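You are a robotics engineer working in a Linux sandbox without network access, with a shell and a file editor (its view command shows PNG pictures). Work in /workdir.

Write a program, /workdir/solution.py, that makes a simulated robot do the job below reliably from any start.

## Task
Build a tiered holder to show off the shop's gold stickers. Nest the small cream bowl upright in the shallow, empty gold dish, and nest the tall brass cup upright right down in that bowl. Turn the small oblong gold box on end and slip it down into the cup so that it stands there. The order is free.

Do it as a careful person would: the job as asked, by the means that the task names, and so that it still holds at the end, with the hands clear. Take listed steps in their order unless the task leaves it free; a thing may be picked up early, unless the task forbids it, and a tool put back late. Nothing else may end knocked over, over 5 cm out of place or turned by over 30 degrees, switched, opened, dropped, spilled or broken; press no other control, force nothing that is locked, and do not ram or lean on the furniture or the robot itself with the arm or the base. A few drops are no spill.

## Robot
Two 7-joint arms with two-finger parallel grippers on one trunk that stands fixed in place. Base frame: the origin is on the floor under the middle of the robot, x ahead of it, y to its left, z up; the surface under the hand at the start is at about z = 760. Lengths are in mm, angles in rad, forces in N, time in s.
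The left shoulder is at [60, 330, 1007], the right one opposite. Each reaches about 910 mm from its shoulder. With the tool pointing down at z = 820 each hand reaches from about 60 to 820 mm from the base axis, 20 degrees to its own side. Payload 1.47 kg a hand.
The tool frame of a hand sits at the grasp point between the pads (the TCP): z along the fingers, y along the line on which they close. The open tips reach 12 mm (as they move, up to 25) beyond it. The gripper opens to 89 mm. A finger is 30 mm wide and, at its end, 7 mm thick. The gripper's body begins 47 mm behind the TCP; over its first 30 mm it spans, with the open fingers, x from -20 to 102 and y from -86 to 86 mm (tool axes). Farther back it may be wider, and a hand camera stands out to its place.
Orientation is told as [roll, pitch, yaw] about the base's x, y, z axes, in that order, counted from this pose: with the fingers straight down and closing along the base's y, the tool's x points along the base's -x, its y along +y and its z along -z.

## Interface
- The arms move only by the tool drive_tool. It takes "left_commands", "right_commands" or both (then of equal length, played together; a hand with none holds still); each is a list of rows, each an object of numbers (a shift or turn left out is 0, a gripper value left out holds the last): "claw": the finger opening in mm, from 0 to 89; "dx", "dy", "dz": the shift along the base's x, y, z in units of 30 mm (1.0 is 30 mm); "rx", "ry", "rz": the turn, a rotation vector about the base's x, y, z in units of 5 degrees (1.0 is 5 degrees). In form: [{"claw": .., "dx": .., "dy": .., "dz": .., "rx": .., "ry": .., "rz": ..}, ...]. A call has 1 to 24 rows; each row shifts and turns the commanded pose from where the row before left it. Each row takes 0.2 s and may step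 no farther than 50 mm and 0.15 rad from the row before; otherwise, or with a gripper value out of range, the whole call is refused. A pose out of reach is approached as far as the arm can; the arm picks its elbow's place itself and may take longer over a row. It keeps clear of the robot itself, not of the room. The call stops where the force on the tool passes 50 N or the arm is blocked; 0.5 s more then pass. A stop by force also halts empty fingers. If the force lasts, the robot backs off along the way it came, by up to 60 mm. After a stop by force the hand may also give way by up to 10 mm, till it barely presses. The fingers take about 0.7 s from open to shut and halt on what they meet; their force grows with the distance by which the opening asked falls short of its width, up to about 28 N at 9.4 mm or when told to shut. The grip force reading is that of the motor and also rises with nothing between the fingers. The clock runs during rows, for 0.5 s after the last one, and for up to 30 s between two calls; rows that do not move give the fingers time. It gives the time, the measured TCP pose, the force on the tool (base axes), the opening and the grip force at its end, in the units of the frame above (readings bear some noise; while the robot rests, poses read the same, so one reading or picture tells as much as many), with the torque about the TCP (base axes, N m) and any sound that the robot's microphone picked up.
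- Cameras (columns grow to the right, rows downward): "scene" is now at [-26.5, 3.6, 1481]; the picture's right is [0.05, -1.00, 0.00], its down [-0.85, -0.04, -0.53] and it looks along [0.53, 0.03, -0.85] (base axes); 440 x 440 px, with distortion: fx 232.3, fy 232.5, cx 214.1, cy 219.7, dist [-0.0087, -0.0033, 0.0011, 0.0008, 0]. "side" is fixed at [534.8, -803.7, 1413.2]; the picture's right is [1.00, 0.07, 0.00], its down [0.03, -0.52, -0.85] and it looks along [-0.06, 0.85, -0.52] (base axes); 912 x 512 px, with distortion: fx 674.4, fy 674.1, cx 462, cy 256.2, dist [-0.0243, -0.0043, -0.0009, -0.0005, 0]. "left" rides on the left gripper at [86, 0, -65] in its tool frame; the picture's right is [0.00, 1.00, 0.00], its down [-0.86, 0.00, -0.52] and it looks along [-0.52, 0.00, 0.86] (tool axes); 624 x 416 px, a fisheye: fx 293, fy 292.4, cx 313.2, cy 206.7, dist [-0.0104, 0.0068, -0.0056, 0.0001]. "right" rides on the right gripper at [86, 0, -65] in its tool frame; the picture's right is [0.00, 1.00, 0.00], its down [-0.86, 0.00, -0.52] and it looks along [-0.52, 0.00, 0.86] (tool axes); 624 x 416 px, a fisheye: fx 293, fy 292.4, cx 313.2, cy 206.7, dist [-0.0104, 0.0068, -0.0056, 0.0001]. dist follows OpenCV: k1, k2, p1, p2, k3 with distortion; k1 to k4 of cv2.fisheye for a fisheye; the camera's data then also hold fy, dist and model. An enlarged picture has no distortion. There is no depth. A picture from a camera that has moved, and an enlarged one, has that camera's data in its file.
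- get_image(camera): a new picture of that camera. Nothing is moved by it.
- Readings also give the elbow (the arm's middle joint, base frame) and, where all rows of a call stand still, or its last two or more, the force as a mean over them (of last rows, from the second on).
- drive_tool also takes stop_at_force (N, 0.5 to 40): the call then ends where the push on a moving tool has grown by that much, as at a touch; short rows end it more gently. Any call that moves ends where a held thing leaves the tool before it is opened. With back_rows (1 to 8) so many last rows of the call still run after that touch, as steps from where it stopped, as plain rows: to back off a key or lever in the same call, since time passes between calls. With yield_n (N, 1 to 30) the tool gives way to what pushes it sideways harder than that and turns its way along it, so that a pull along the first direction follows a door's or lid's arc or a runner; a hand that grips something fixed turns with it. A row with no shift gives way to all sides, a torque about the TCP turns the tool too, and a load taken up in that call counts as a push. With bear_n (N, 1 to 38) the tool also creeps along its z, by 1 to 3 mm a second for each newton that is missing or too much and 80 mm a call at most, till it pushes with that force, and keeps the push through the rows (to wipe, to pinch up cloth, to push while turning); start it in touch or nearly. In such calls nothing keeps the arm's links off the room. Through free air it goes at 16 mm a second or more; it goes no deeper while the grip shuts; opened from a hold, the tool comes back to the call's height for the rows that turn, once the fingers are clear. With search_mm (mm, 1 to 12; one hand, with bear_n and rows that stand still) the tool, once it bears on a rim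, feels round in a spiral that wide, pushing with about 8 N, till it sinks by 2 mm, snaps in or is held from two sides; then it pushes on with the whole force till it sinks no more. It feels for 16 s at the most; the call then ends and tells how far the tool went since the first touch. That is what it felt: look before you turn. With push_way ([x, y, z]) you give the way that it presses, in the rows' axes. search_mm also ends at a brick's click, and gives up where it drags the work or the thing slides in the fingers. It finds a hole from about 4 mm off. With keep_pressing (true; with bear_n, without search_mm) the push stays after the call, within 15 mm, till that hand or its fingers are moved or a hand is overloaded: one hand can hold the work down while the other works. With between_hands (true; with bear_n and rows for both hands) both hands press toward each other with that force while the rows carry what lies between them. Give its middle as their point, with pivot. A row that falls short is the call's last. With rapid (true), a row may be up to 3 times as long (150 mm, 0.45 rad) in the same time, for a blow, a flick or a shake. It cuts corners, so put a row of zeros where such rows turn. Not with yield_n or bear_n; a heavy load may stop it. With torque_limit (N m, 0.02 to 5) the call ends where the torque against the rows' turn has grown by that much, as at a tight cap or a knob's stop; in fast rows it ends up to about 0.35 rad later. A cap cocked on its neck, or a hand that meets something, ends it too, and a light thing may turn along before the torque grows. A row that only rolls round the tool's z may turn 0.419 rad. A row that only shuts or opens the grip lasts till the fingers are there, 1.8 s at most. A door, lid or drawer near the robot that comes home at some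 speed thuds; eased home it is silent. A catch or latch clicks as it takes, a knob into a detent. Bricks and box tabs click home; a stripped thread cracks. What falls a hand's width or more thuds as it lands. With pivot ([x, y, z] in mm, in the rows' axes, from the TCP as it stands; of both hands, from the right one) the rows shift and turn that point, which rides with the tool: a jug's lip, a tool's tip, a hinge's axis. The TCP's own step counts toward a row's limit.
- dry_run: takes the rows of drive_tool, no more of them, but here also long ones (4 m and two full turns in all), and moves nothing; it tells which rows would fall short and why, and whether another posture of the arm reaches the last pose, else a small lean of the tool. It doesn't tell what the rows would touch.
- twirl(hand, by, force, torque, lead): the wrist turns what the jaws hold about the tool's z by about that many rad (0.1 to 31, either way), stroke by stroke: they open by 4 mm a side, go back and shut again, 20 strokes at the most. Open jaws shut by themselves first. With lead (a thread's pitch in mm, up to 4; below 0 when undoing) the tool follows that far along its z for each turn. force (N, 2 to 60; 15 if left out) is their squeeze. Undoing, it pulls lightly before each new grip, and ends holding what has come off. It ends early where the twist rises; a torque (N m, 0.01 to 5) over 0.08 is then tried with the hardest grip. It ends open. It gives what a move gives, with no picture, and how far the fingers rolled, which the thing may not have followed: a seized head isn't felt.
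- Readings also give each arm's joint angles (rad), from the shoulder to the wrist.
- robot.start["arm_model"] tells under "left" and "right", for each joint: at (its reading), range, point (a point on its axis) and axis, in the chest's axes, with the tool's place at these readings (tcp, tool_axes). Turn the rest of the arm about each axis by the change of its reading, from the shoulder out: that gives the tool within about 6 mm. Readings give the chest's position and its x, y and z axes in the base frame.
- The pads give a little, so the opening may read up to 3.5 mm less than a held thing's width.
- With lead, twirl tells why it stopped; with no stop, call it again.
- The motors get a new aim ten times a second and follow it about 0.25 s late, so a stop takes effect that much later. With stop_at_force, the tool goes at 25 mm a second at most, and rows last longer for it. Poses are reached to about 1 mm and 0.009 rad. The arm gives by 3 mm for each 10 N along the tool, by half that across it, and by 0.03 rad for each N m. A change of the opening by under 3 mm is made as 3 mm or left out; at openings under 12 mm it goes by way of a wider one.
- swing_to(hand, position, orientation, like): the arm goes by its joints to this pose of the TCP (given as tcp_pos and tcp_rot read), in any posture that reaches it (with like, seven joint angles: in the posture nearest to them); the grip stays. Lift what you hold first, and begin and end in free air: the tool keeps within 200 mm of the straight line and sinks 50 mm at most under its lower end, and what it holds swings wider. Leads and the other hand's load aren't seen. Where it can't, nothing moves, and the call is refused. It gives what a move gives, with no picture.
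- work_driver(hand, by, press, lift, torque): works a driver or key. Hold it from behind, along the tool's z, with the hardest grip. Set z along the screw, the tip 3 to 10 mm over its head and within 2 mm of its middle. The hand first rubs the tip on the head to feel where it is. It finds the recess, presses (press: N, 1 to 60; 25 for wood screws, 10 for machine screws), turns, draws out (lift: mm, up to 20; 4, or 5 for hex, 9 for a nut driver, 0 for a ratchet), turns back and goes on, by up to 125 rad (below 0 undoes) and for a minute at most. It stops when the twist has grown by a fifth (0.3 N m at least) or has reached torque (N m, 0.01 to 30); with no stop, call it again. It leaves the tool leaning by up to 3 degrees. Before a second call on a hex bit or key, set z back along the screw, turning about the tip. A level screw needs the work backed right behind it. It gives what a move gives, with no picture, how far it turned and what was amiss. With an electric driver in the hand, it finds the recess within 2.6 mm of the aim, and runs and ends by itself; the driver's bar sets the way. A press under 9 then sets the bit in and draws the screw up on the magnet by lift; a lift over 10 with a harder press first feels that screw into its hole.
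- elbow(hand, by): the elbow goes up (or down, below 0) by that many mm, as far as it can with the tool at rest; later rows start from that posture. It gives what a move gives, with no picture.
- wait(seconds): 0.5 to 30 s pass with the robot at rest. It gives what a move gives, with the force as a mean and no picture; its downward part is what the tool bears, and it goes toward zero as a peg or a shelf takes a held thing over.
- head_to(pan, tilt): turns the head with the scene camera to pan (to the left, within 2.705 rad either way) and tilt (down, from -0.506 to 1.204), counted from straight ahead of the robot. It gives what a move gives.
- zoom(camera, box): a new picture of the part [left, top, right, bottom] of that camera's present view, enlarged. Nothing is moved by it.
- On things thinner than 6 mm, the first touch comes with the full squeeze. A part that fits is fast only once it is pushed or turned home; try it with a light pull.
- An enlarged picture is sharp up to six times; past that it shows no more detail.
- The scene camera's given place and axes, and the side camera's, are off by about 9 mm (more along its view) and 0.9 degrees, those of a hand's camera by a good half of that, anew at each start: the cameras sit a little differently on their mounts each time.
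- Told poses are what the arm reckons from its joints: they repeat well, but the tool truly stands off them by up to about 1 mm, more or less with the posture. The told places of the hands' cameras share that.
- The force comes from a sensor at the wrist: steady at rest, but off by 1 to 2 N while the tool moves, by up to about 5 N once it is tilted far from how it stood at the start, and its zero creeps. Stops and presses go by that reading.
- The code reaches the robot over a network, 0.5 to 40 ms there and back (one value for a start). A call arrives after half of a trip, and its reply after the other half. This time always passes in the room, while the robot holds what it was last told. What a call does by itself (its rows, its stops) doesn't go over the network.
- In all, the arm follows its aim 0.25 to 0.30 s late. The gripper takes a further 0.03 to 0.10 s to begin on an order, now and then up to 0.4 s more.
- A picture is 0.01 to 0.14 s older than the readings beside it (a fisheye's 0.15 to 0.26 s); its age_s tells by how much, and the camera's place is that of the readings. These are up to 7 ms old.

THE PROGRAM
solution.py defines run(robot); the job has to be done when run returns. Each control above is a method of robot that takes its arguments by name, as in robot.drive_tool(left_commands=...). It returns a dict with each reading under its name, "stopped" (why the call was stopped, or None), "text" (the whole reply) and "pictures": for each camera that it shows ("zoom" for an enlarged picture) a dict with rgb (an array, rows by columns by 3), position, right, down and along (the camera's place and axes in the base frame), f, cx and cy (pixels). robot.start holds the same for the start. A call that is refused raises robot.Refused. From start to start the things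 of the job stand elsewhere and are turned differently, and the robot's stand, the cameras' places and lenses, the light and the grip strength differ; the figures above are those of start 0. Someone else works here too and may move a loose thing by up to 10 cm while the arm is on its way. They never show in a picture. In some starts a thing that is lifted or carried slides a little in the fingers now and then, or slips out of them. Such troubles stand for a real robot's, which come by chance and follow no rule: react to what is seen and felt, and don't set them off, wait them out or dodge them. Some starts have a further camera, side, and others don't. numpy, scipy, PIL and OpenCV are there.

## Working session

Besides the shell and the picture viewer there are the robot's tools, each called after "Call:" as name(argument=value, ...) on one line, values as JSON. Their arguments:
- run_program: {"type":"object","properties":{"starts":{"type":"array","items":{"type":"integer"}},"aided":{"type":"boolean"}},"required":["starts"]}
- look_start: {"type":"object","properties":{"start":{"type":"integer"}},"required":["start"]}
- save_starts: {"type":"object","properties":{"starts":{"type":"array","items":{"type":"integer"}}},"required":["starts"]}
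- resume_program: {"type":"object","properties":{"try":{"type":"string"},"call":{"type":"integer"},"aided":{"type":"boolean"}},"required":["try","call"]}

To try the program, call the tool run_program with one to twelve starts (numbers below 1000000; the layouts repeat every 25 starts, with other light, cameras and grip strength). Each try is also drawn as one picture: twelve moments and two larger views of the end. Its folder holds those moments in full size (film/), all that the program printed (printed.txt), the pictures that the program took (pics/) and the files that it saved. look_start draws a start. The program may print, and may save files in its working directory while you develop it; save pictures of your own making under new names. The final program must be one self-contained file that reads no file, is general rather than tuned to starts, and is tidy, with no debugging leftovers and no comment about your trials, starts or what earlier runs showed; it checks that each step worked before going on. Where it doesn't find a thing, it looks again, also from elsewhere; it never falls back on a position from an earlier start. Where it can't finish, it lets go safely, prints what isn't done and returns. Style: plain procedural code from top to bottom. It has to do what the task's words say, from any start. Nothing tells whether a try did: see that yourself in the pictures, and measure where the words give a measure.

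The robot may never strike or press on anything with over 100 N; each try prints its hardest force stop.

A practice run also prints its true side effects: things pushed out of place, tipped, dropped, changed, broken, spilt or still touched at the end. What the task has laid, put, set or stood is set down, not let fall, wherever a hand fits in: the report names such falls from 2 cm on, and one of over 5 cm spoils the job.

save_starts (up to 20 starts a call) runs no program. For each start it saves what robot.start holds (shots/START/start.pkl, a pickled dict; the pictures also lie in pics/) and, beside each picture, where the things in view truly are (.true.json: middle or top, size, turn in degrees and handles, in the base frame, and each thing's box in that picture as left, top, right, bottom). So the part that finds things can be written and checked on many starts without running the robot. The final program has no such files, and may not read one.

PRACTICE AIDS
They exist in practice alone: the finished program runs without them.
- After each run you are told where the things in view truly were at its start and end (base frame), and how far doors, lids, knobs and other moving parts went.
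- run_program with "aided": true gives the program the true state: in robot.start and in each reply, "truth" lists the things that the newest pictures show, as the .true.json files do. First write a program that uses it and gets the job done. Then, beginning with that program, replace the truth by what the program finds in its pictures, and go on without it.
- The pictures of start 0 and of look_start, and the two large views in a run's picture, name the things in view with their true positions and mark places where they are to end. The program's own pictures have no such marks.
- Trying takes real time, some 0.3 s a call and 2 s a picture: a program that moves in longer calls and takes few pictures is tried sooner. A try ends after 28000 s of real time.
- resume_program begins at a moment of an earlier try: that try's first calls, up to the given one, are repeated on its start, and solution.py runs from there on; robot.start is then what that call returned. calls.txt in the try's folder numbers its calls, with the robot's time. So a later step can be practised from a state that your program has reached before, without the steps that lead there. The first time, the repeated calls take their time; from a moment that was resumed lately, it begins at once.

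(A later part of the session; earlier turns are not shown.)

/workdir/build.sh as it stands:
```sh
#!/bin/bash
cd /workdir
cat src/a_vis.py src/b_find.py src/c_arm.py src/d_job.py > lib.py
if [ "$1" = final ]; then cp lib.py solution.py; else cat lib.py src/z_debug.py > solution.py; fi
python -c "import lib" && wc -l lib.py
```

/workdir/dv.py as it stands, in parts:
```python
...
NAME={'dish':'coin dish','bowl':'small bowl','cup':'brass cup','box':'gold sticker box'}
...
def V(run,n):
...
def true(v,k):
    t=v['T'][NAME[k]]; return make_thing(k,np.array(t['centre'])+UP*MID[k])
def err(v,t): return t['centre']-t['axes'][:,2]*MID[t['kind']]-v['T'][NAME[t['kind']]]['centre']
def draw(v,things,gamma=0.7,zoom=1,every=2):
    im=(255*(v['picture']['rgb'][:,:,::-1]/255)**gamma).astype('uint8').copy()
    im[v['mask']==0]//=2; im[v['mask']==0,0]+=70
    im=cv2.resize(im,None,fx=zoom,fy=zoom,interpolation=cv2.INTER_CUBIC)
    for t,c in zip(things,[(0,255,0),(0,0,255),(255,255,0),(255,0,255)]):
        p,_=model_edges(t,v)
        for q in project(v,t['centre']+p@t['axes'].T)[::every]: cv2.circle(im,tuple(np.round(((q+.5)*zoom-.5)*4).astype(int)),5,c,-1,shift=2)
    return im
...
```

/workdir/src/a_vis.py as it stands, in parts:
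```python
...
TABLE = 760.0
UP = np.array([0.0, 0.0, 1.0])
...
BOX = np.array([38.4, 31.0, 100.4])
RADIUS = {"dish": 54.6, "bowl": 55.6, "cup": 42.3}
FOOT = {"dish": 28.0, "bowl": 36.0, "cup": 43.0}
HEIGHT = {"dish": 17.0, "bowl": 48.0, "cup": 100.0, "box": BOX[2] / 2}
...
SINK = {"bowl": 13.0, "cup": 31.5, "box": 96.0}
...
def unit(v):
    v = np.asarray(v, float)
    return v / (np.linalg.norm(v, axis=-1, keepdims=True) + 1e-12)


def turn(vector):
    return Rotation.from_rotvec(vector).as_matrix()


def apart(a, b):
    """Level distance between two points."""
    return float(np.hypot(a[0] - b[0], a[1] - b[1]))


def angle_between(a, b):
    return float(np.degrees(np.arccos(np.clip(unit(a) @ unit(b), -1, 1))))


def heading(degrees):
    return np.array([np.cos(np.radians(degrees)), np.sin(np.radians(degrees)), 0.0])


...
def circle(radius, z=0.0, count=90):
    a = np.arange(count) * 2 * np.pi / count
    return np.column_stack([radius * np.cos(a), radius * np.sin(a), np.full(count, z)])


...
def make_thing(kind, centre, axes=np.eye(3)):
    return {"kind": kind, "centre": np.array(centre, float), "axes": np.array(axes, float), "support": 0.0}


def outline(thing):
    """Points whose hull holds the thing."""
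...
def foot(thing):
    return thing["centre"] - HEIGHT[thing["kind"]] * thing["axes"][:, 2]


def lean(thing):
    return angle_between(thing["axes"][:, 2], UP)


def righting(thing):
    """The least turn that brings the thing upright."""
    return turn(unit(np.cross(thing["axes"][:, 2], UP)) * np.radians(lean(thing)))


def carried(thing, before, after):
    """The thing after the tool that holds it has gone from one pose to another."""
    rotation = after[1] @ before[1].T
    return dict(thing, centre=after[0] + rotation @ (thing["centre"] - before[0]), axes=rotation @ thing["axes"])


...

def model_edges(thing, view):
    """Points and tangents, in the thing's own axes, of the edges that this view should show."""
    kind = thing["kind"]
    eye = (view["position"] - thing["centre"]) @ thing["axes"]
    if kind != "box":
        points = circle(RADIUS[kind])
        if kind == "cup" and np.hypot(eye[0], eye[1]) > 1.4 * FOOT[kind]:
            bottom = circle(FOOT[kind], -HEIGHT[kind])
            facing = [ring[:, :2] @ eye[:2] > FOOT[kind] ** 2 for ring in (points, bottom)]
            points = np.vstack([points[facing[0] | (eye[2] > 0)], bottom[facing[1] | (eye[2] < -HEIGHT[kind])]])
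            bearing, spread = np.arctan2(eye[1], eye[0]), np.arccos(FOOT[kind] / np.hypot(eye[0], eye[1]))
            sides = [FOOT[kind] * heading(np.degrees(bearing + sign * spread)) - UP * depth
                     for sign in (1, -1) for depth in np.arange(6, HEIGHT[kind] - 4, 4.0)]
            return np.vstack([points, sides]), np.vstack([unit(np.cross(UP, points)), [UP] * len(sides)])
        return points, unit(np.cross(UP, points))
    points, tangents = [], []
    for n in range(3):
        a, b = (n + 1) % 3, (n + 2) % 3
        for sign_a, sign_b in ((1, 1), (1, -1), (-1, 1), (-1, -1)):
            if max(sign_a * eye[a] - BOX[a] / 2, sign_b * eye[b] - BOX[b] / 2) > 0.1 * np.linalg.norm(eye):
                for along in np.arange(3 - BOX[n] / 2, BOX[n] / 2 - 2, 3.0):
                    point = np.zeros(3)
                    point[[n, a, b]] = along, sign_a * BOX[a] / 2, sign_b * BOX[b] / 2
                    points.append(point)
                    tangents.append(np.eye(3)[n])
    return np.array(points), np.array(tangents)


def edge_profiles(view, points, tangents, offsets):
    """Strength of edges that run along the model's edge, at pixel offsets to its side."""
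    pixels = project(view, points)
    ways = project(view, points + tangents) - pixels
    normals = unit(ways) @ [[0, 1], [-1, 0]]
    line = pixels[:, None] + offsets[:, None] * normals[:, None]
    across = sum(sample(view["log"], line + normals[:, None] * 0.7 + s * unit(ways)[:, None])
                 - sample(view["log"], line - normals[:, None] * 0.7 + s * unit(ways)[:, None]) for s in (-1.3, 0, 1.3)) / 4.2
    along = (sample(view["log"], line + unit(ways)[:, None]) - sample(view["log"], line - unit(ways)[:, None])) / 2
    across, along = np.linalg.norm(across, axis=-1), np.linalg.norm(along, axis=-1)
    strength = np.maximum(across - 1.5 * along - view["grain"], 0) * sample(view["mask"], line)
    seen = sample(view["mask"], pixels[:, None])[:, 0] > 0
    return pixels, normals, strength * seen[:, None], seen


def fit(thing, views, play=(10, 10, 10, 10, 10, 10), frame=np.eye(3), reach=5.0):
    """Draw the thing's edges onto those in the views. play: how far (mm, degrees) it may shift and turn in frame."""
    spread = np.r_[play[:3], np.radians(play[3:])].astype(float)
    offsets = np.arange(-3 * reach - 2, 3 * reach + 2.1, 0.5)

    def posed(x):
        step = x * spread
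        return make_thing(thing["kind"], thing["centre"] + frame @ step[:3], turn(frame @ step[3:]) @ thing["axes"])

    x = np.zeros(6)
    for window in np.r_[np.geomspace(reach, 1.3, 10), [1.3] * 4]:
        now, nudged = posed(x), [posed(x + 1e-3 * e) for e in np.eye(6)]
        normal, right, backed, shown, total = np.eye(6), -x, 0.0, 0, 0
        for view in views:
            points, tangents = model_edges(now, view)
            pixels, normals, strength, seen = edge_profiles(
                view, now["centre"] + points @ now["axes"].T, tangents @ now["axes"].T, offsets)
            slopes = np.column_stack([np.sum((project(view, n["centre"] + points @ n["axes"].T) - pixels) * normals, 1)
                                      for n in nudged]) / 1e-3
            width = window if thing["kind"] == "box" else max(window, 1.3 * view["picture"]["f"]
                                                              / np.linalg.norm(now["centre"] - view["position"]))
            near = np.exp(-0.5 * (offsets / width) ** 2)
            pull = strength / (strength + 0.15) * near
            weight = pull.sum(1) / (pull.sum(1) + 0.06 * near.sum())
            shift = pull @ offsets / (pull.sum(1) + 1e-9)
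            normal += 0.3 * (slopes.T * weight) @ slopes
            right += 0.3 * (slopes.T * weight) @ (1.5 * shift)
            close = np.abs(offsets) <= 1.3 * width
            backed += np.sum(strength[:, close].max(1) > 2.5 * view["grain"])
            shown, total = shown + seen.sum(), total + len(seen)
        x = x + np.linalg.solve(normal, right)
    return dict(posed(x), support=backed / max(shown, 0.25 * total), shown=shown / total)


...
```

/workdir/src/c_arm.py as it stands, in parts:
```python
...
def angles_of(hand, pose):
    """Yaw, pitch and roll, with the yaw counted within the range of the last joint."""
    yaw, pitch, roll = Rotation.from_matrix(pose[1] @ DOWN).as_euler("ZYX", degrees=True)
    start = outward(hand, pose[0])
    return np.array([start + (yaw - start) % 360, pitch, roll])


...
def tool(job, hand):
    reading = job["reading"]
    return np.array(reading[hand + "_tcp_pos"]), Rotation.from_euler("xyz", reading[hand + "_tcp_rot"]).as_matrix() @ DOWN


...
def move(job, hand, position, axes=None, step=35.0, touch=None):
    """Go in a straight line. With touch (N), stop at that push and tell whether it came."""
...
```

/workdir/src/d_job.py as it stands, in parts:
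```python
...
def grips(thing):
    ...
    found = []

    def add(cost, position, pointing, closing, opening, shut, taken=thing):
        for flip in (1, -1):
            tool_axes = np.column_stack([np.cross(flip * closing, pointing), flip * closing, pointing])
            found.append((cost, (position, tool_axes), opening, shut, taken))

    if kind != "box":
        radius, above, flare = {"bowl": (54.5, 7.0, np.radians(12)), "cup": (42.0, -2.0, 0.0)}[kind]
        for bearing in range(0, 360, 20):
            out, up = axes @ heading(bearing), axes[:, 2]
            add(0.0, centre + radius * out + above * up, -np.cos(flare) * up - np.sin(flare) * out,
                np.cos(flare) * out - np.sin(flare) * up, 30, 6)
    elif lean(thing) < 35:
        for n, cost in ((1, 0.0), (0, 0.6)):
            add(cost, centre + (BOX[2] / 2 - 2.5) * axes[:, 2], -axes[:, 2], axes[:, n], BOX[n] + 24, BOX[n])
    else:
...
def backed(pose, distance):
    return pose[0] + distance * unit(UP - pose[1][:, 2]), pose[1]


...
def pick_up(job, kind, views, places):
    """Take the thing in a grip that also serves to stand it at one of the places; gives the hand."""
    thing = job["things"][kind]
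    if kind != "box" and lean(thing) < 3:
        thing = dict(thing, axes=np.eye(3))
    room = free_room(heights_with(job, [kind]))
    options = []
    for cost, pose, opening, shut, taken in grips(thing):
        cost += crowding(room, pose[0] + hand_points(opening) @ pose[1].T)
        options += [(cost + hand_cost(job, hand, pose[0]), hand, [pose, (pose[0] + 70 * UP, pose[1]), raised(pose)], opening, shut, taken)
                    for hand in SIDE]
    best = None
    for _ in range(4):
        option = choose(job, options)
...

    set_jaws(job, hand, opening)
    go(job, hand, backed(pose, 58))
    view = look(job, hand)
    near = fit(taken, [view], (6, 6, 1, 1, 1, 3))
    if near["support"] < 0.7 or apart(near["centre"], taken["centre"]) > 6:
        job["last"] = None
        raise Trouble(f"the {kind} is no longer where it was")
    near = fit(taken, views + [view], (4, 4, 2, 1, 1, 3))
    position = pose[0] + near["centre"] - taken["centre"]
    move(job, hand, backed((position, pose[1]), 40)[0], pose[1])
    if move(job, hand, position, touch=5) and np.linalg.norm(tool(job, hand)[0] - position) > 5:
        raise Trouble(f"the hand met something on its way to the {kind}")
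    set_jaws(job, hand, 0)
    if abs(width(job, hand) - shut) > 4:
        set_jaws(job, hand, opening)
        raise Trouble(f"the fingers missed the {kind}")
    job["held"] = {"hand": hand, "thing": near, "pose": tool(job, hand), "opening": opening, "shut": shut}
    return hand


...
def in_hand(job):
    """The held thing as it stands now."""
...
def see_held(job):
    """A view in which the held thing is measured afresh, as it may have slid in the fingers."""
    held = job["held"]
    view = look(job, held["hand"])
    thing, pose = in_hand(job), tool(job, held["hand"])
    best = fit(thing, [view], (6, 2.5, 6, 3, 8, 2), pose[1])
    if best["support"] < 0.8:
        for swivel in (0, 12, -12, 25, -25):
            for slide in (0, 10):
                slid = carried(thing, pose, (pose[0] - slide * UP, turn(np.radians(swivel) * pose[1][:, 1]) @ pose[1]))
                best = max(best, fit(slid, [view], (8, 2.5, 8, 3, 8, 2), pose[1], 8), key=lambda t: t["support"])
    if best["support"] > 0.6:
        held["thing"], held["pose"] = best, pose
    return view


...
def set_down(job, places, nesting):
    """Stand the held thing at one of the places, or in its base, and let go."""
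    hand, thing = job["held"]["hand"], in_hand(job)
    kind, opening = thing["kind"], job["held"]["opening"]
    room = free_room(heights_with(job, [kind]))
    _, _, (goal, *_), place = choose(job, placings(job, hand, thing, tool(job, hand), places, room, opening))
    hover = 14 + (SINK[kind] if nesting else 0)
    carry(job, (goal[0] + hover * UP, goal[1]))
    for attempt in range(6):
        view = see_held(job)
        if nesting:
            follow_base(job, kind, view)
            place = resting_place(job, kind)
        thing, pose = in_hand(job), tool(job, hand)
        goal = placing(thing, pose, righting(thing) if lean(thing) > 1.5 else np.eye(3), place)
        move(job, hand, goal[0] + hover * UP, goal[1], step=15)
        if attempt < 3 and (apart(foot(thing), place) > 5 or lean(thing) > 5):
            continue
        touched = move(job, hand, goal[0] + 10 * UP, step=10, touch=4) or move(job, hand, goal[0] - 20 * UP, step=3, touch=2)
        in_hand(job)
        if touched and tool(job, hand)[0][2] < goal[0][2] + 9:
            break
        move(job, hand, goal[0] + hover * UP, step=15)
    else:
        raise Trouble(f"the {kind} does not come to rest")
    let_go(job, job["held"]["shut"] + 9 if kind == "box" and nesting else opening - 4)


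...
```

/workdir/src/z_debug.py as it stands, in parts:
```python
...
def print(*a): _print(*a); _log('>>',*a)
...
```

View /workdir/v/a.png

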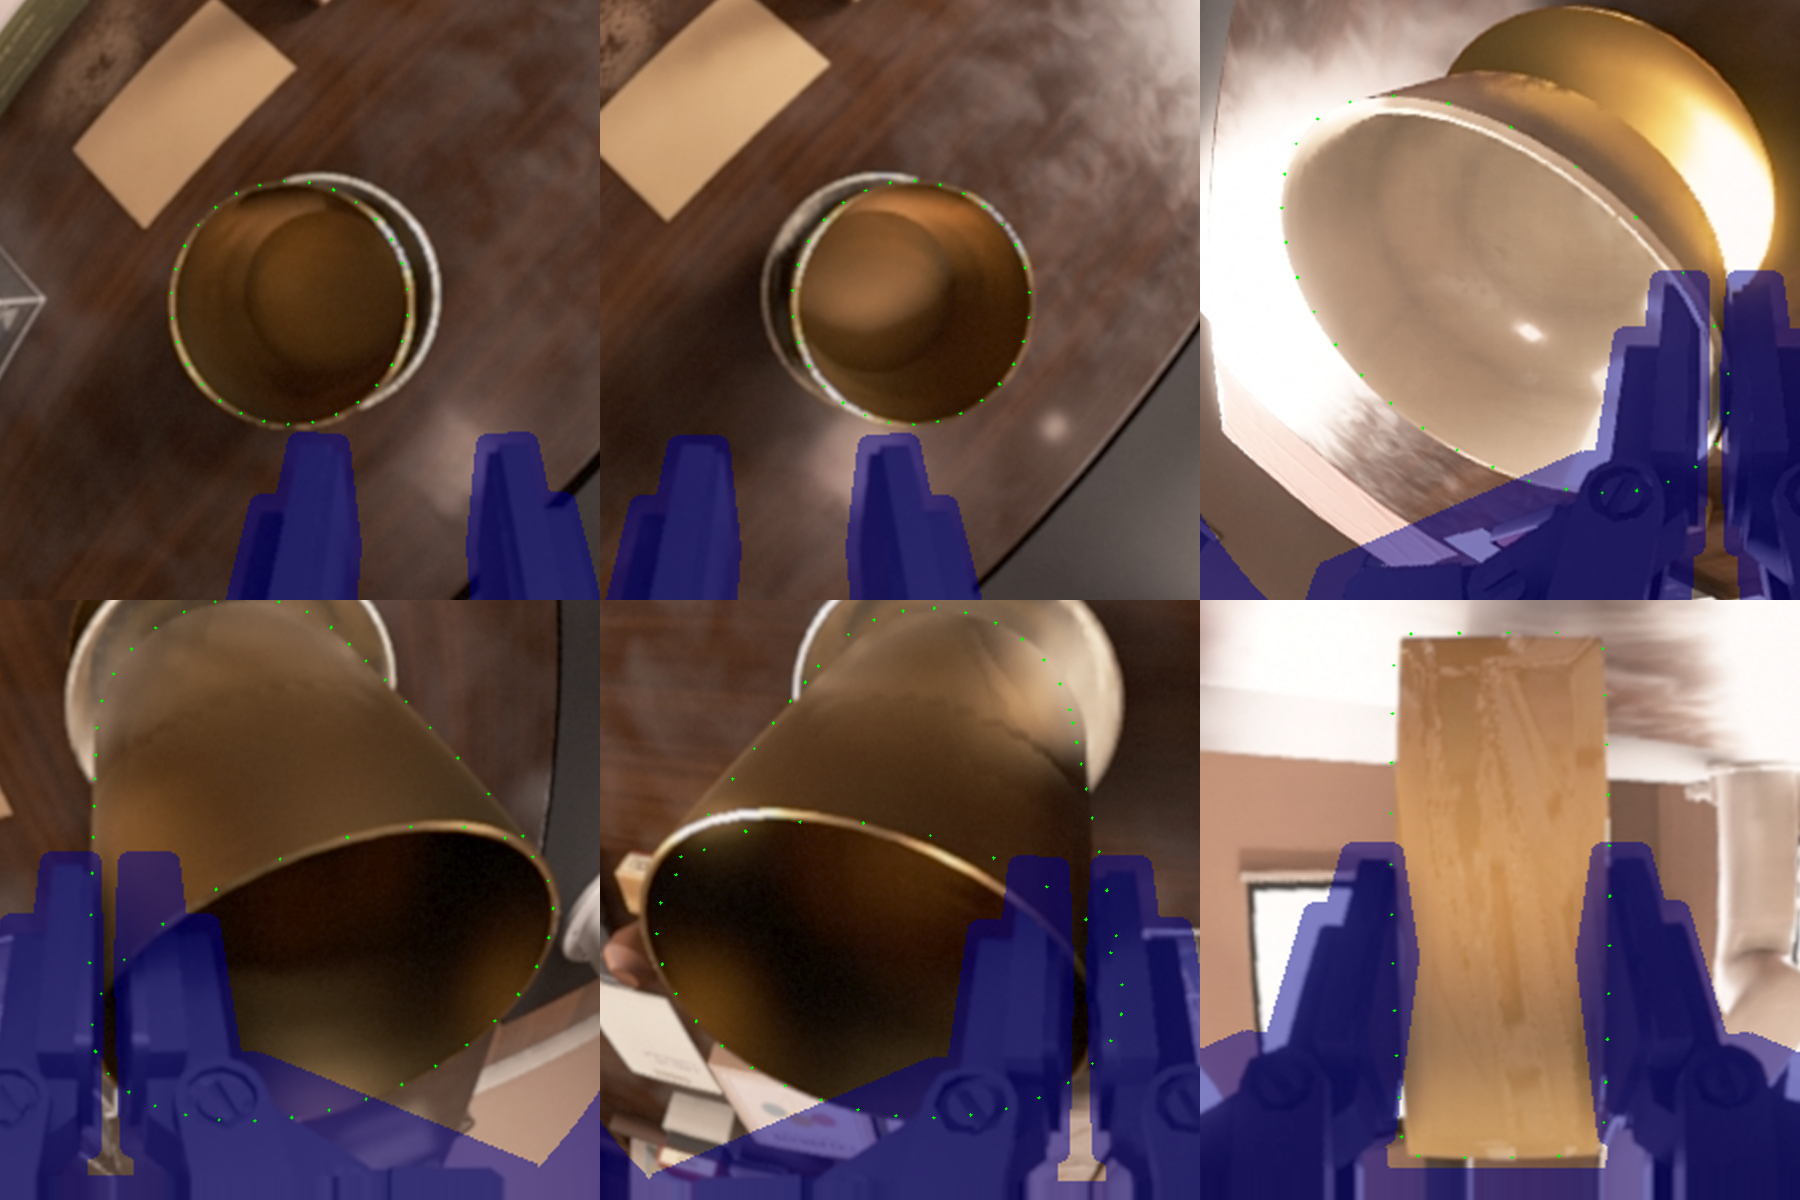

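```bash
cd /workdir && python - <<'EOF'
s=open('src/a_vis.py').read()
a=s.index('def model_edges'); b=s.index('def edge_profiles')
s=s[:a]+'''def model_edges(thing, view):
    """Points and tangents, in the thing's own axes, of the edges that this view may show, and which are sure to show."""
    kind = thing["kind"]
    eye = (view["position"] - thing["centre"]) @ thing["axes"]
    if kind == "box":
        points, tangents = [], []
        for n in range(3):
            a, b = (n + 1) % 3, (n + 2) % 3
            for sign_a, sign_b in ((1, 1), (1, -1), (-1, 1), (-1, -1)):
                if max(sign_a * eye[a] - BOX[a] / 2, sign_b * eye[b] - BOX[b] / 2) > 0.1 * np.linalg.norm(eye):
                    for along in np.arange(3 - BOX[n] / 2, BOX[n] / 2 - 2, 3.0):
                        point = np.zeros(3)
                        point[[n, a, b]] = along, sign_a * BOX[a] / 2, sign_b * BOX[b] / 2
                        points.append(point)
                        tangents.append(np.eye(3)[n])
        return np.array(points), np.array(tangents), np.full(len(points), True)
    rim, faint, sides = circle(RADIUS[kind]), np.zeros((0, 3)), np.zeros((0, 3))
    if kind == "cup":
        floor, bottom = circle(RADIUS[kind] - 1.3, -SINK["box"], 45), circle(FOOT[kind], -HEIGHT[kind])
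        crossings = floor + (eye - floor) * SINK["box"] / max(eye[2] + SINK["box"], 1.0)
        faint = floor[np.hypot(crossings[:, 0], crossings[:, 1]) < RADIUS[kind] - 5]
        if np.hypot(eye[0], eye[1]) > 1.4 * FOOT[kind]:
            facing = rim[:, :2] @ eye[:2] > FOOT[kind] ** 2
            rim, faint = rim[facing | (eye[2] > 0)], np.vstack([faint, bottom[facing | (eye[2] < -HEIGHT[kind])]])
            bearing, spread = np.arctan2(eye[1], eye[0]), np.arccos(FOOT[kind] / np.hypot(eye[0], eye[1]))
            sides = np.array([FOOT[kind] * heading(np.degrees(bearing + sign * spread)) - UP * depth
                              for sign in (1, -1) for depth in np.arange(6, HEIGHT[kind] - 4, 4.0)])
    tangents = np.vstack([unit(np.cross(UP, np.vstack([faint, rim]))), np.tile(UP, (len(sides), 1))])
    return np.vstack([faint, rim, sides]), tangents, np.arange(len(tangents)) >= len(faint)


'''+s[b:]
s=s.replace('points, tangents = model_edges(now, view)','points, tangents, sure = model_edges(now, view)')
s=s.replace('''backed += np.sum(strength[:, close].max(1) > 2.5 * view["grain"])
            shown, total = shown + seen.sum(), total + len(seen)''','''backed += np.sum(strength[sure][:, close].max(1) > 2.5 * view["grain"])
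            shown, total = shown + seen[sure].sum(), total + sure.sum()''')
open('src/a_vis.py','w').write(s)
EOF
sed -i 's/p,_=model_edges/p,_,_=model_edges/' dv.py; ./build.sh; cat > t14.py <<'EOF'
from dv import *
def show(tag,v,t): print(tag,'err',err(v,t),'lean %.1f'%lean(t),'true',v['T'][NAME[t['kind']]]['tilt'],'sup %.2f'%t['support'])
for r,ns in [('008_start3',[24,28,32,38,42,48,59]),('008_start6',[23,27,37])]:
    for n in ns:
        vs=[V(r,n),V(r,n+1)]; t=true(vs[0],'cup'); t['centre']+=[2,-2,1]
        show(n,vs[0],fit(t,vs))
for r,ns in [('008_start3',[(20,'bowl'),(21,'bowl'),(27,'cup'),(37,'cup'),(47,'cup'),(53,'box')]),('008_start6',[(20,'bowl'),(26,'cup'),(32,'box')])]:
    for n,k in ns:
        v=V(r,n); t=true(v,k)
        if k=='box':
            y=v['pose'][1][:,1].copy(); y[2]=0; y=unit(y); t['axes']=np.column_stack([y,np.cross(UP,y),UP])
        print('in tool',(t['centre']-v['pose'][0])@v['pose'][1],angles_of(v['hand'],v['pose']))
        for play in [(6,2.5,6,3,8,2),(1.5,.7,4,1,5,.3),(.6,.3,3,.4,3,.1)]: show((n,k),v,fit(t,[v],play,v['pose'][1]))
EOF
python t14.py
```

```text
1002 lib.py
24 err [-0.2 -0.1 -2.2] lean 1.1 true 0 sup 0.96
28 err [ 0.7 -0.6 -1.4] lean 1.9 true 2 sup 1.00
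32 err [ 1. -0. -2.] lean 0.8 true 1 sup 0.99
38 err [ 0.7  0.1 -1.9] lean 1.1 true 1 sup 0.99
42 err [-0.  -0.4 -2. ] lean 2.1 true 2 sup 0.99
48 err [ 0.2 -0.4 -1.9] lean 1.2 true 1 sup 0.99
59 err [ 0.4 -0.2  0.4] lean 0.4 true 0 sup 1.00
23 err [ 1.4 -0.5 -0.3] lean 0.3 true 0 sup 0.99
27 err [ 0.7 -1.8 -0.6] lean 1.2 true 1 sup 0.98
37 err [ 1.  -1.2  0.3] lean 2.0 true 1 sup 0.99
in tool [  1.  -51.8  17.7] [309.9   0.2 -12.6]
(20, 'bowl') err [ 1.7 -4.2 -2. ] lean 1.7 true 0 sup 1.00
(20, 'bowl') err [ 1.7 -3.7 -1.5] lean 1.2 true 0 sup 1.00
(20, 'bowl') err [ 1.6 -2.3 -0.5] lean 0.5 true 0 sup 1.00
in tool [  0.7 -51.2  17.9] [309.8  -0.1 -11.1]
(21, 'bowl') err [ 1.8 -4.5 -1.9] lean 0.5 true 1 sup 1.00
(21, 'bowl') err [ 2.  -3.5 -1.5] lean 0.5 true 1 sup 1.00
(21, 'bowl') err [ 1.9 -2.2 -0.5] lean 0.4 true 1 sup 1.00
in tool [-0.1 39.4 -2.3] [69.8 -0.4 -0.2]
(27, 'cup') err [0.2 0.5 0.7] lean 0.5 true 1 sup 0.95
(27, 'cup') err [0.2 0.5 0.7] lean 0.5 true 1 sup 0.95
(27, 'cup') err [0.3 0.5 0.8] lean 0.4 true 1 sup 0.97
in tool [ -0.1 -39.7   0.8] [9.9 1.2 0.3]
(37, 'cup') err [0.6 0.3 0. ] lean 0.2 true 0 sup 0.98
(37, 'cup') err [ 0.6  0.3 -0. ] lean 0.2 true 0 sup 0.99
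(37, 'cup') err [ 0.6  0.2 -0.1] lean 0.1 true 0 sup 0.99
in tool [  1.  -39.2   0. ] [12.4  1.2  0.3]
(47, 'cup') err [ 1.  -0.1 -0.1] lean 0.7 true 0 sup 0.95
(47, 'cup') err [ 1.  -0.1 -0.1] lean 0.7 true 0 sup 0.95
(47, 'cup') err [ 1.  -0.1 -0. ] lean 0.6 true 0 sup 0.95
in tool [-0.9  0.7 28.1] [216.6 -51.7   0.6]
(53, 'box') err [-0.5 -1.4  0.1] lean 4.0 true 89 sup 0.94
(53, 'box') err [-0.7 -1.3  0.1] lean 3.7 true 89 sup 0.94
(53, 'box') err [-0.5 -0.9  0.2] lean 3.2 true 89 sup 0.94
in tool [-1.4 51.4 20.9] [130.4   0.5  11.9]
(20, 'bowl') err [-0.7  1.1  1.2] lean 1.1 true 1 sup 0.91
(20, 'bowl') err [-0.5  1.1  1.4] lean 1.0 true 1 sup 0.91
(20, 'bowl') err [-0.1  0.8  1.5] lean 0.6 true 1 sup 0.91
in tool [  0.6 -38.8  -2. ] [230.1   0.    0.5]
(26, 'cup') err [-0.3 -2.1  0.5] lean 1.0 true 1 sup 0.97
(26, 'cup') err [-0.3 -2.   0.5] lean 1.0 true 1 sup 0.97
(26, 'cup') err [-0.3 -2.   0.6] lean 0.9 true 1 sup 0.97
in tool [ 1.5 -0.6 23.5] [219.7 -51.9  -0.3]
(32, 'box') err [-0.3 -2.5  0.1] lean 2.0 true 89 sup 0.94
(32, 'box') err [-0.5 -2.2  0.2] lean 1.4 true 89 sup 0.94
(32, 'box') err [-0.6 -1.7 -0. ] lean 1.9 true 89 sup 0.92
```

```bash
cd /workdir && python - <<'EOF'
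s=open('src/a_vis.py').read()
s=s.replace('''def fit(thing, views, play=(10, 10, 10, 10, 10, 10), frame=np.eye(3), reach=5.0):
    """Draw the thing's edges onto those in the views. play: how far (mm, degrees) it may shift and turn in frame."""
''','''def fit(thing, views, play=(10, 10, 10, 10, 10, 10), pose=None, reach=5.0):
    """Draw the thing's edges onto those in the views. play: how far it may shift along and turn about the axes of pose."""
    pivot, frame = pose or (thing["centre"], np.eye(3))
''')
s=s.replace('''        return make_thing(thing["kind"], thing["centre"] + frame @ step[:3], turn(frame @ step[3:]) @ thing["axes"])''','''        return carried(thing, (pivot, frame), (pivot + frame @ step[:3], frame @ turn(step[3:])))''')
s=s.replace('''def carried(thing''','''def levelled(thing):
    """The thing set level where it nearly is, and on the table where it nearly stands on it."""
    n = np.argmax(np.abs(thing["axes"][2]))
    up = thing["axes"][:, n] * np.sign(thing["axes"][2, n])
    if angle_between(up, UP) > 3.5:
        return thing
    thing = dict(thing, axes=turn(np.cross(up, UP)) @ thing["axes"])
    gap = outline(thing)[:, 2].min() - TABLE
    return dict(thing, centre=thing["centre"] - UP * gap * (gap < 3.5))


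def carried(thing''')
open('src/a_vis.py','w').write(s)
s=open('src/d_job.py').read()
s=s.replace('''    thing = job["things"][kind]
    if kind != "box" and lean(thing) < 3:
        thing = dict(thing, axes=np.eye(3))
''','''    thing = levelled(job["things"][kind])
''')
s=s.replace('"cup": (42.0, -2.0, 0.0)','"cup": (39.5, -2.0, 0.0)')
s=s.replace('''    near = fit(taken, views + [view], (4, 4, 2, 1, 1, 3))
    position = pose[0] + near["centre"] - taken["centre"]
    move(job, hand, backed((position, pose[1]), 40)[0], pose[1])
    if move(job, hand, position, touch=5) and np.linalg.norm(tool(job, hand)[0] - position) > 5:
''','''    near = levelled(fit(taken, views + [view], (4, 4, 3, 3, 3, 3)))
    rotation = near["axes"] @ taken["axes"].T
    pose = near["centre"] + rotation @ (pose[0] - taken["centre"]), rotation @ pose[1]
    move(job, hand, *backed(pose, 40))
    if move(job, hand, pose[0], touch=5) and np.linalg.norm(tool(job, hand)[0] - pose[0]) > 5:
''')
s=s.replace('''job["held"] = {"hand": hand, "thing": near, "pose": tool(job, hand), "opening": opening, "shut": shut}''','''job["held"] = {"hand": hand, "thing": near, "pose": pose, "opening": opening, "shut": shut}''')
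s=s.replace('''    best = fit(thing, [view], (6, 2.5, 6, 3, 8, 2), pose[1])
    if best["support"] < 0.8:
        for swivel in (0, 12, -12, 25, -25):
            for slide in (0, 10):
                slid = carried(thing, pose, (pose[0] - slide * UP, turn(np.radians(swivel) * pose[1][:, 1]) @ pose[1]))
                best = max(best, fit(slid, [view], (8, 2.5, 8, 3, 8, 2), pose[1], 8), key=lambda t: t["support"])
''','''    play = (3 if thing["kind"] == "box" else 0.8, 0.3, 3, 0.5, 4, 0.2)
    best = fit(thing, [view], play, pose)
    if best["support"] < 0.85:
        for swivel in (0, 10, -10, 20, -20, 32, -32):
            for slide in (0, 8, 16):
                slid = carried(thing, pose, (pose[0] - slide * UP, turn(np.radians(swivel) * pose[1][:, 1]) @ pose[1]))
                slid = fit(slid, [view], np.multiply(play, 2), pose, 7)
                best = slid if slid["support"] > best["support"] + 0.04 else best
''')
s=s.replace('''righting(thing) if lean(thing) > 1.5 else np.eye(3)''','''righting(thing) if lean(thing) > (1.5 if nesting else 5) else np.eye(3)''')
s=s.replace('''(apart(foot(thing), place) > 5 or lean(thing) > 5)''','''(apart(foot(thing), place) > 8 or lean(thing) > 6)''')
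s=s.replace('''        touched = move(job, hand, goal[0] + 10 * UP, step=10, touch=4) or move(job, hand, goal[0] - 20 * UP, step=3, touch=2)
        in_hand(job)
''','''        touched = move(job, hand, goal[0] + 10 * UP, step=10, touch=4) or move(job, hand, goal[0] - 20 * UP, step=3, touch=2)
        if 3 < tool(job, hand)[0][2] - goal[0][2] < 12:
            touched = move(job, hand, goal[0] - 20 * UP, step=2, touch=2)
        in_hand(job)
''')
open('src/d_job.py','w').write(s)
EOF
./build.sh; cat > summ.py <<'EOF'
import sys,glob,re
for d in sorted(glob.glob(f'runs/{sys.argv[1]}_start*'),key=lambda d:int(d.split('start')[1])):
    try: L=open(d+'/log.txt').read().split('\n')
    except FileNotFoundError: print(d,'no log'); continue
    print(d,'picks',sum(' picked' in l for l in L),'|',*[l[13:] for l in L if 'FINAL' in l])
    for l in L:
        if re.search(r'>> (?!The \w+ is in)|REFUSED|RECOVER|Traceback|sound|None dt',l) or ('stop:' in l and 'as was asked' not in l): print('    ',l[:200])
EOF
```

```text
1017 lib.py
```

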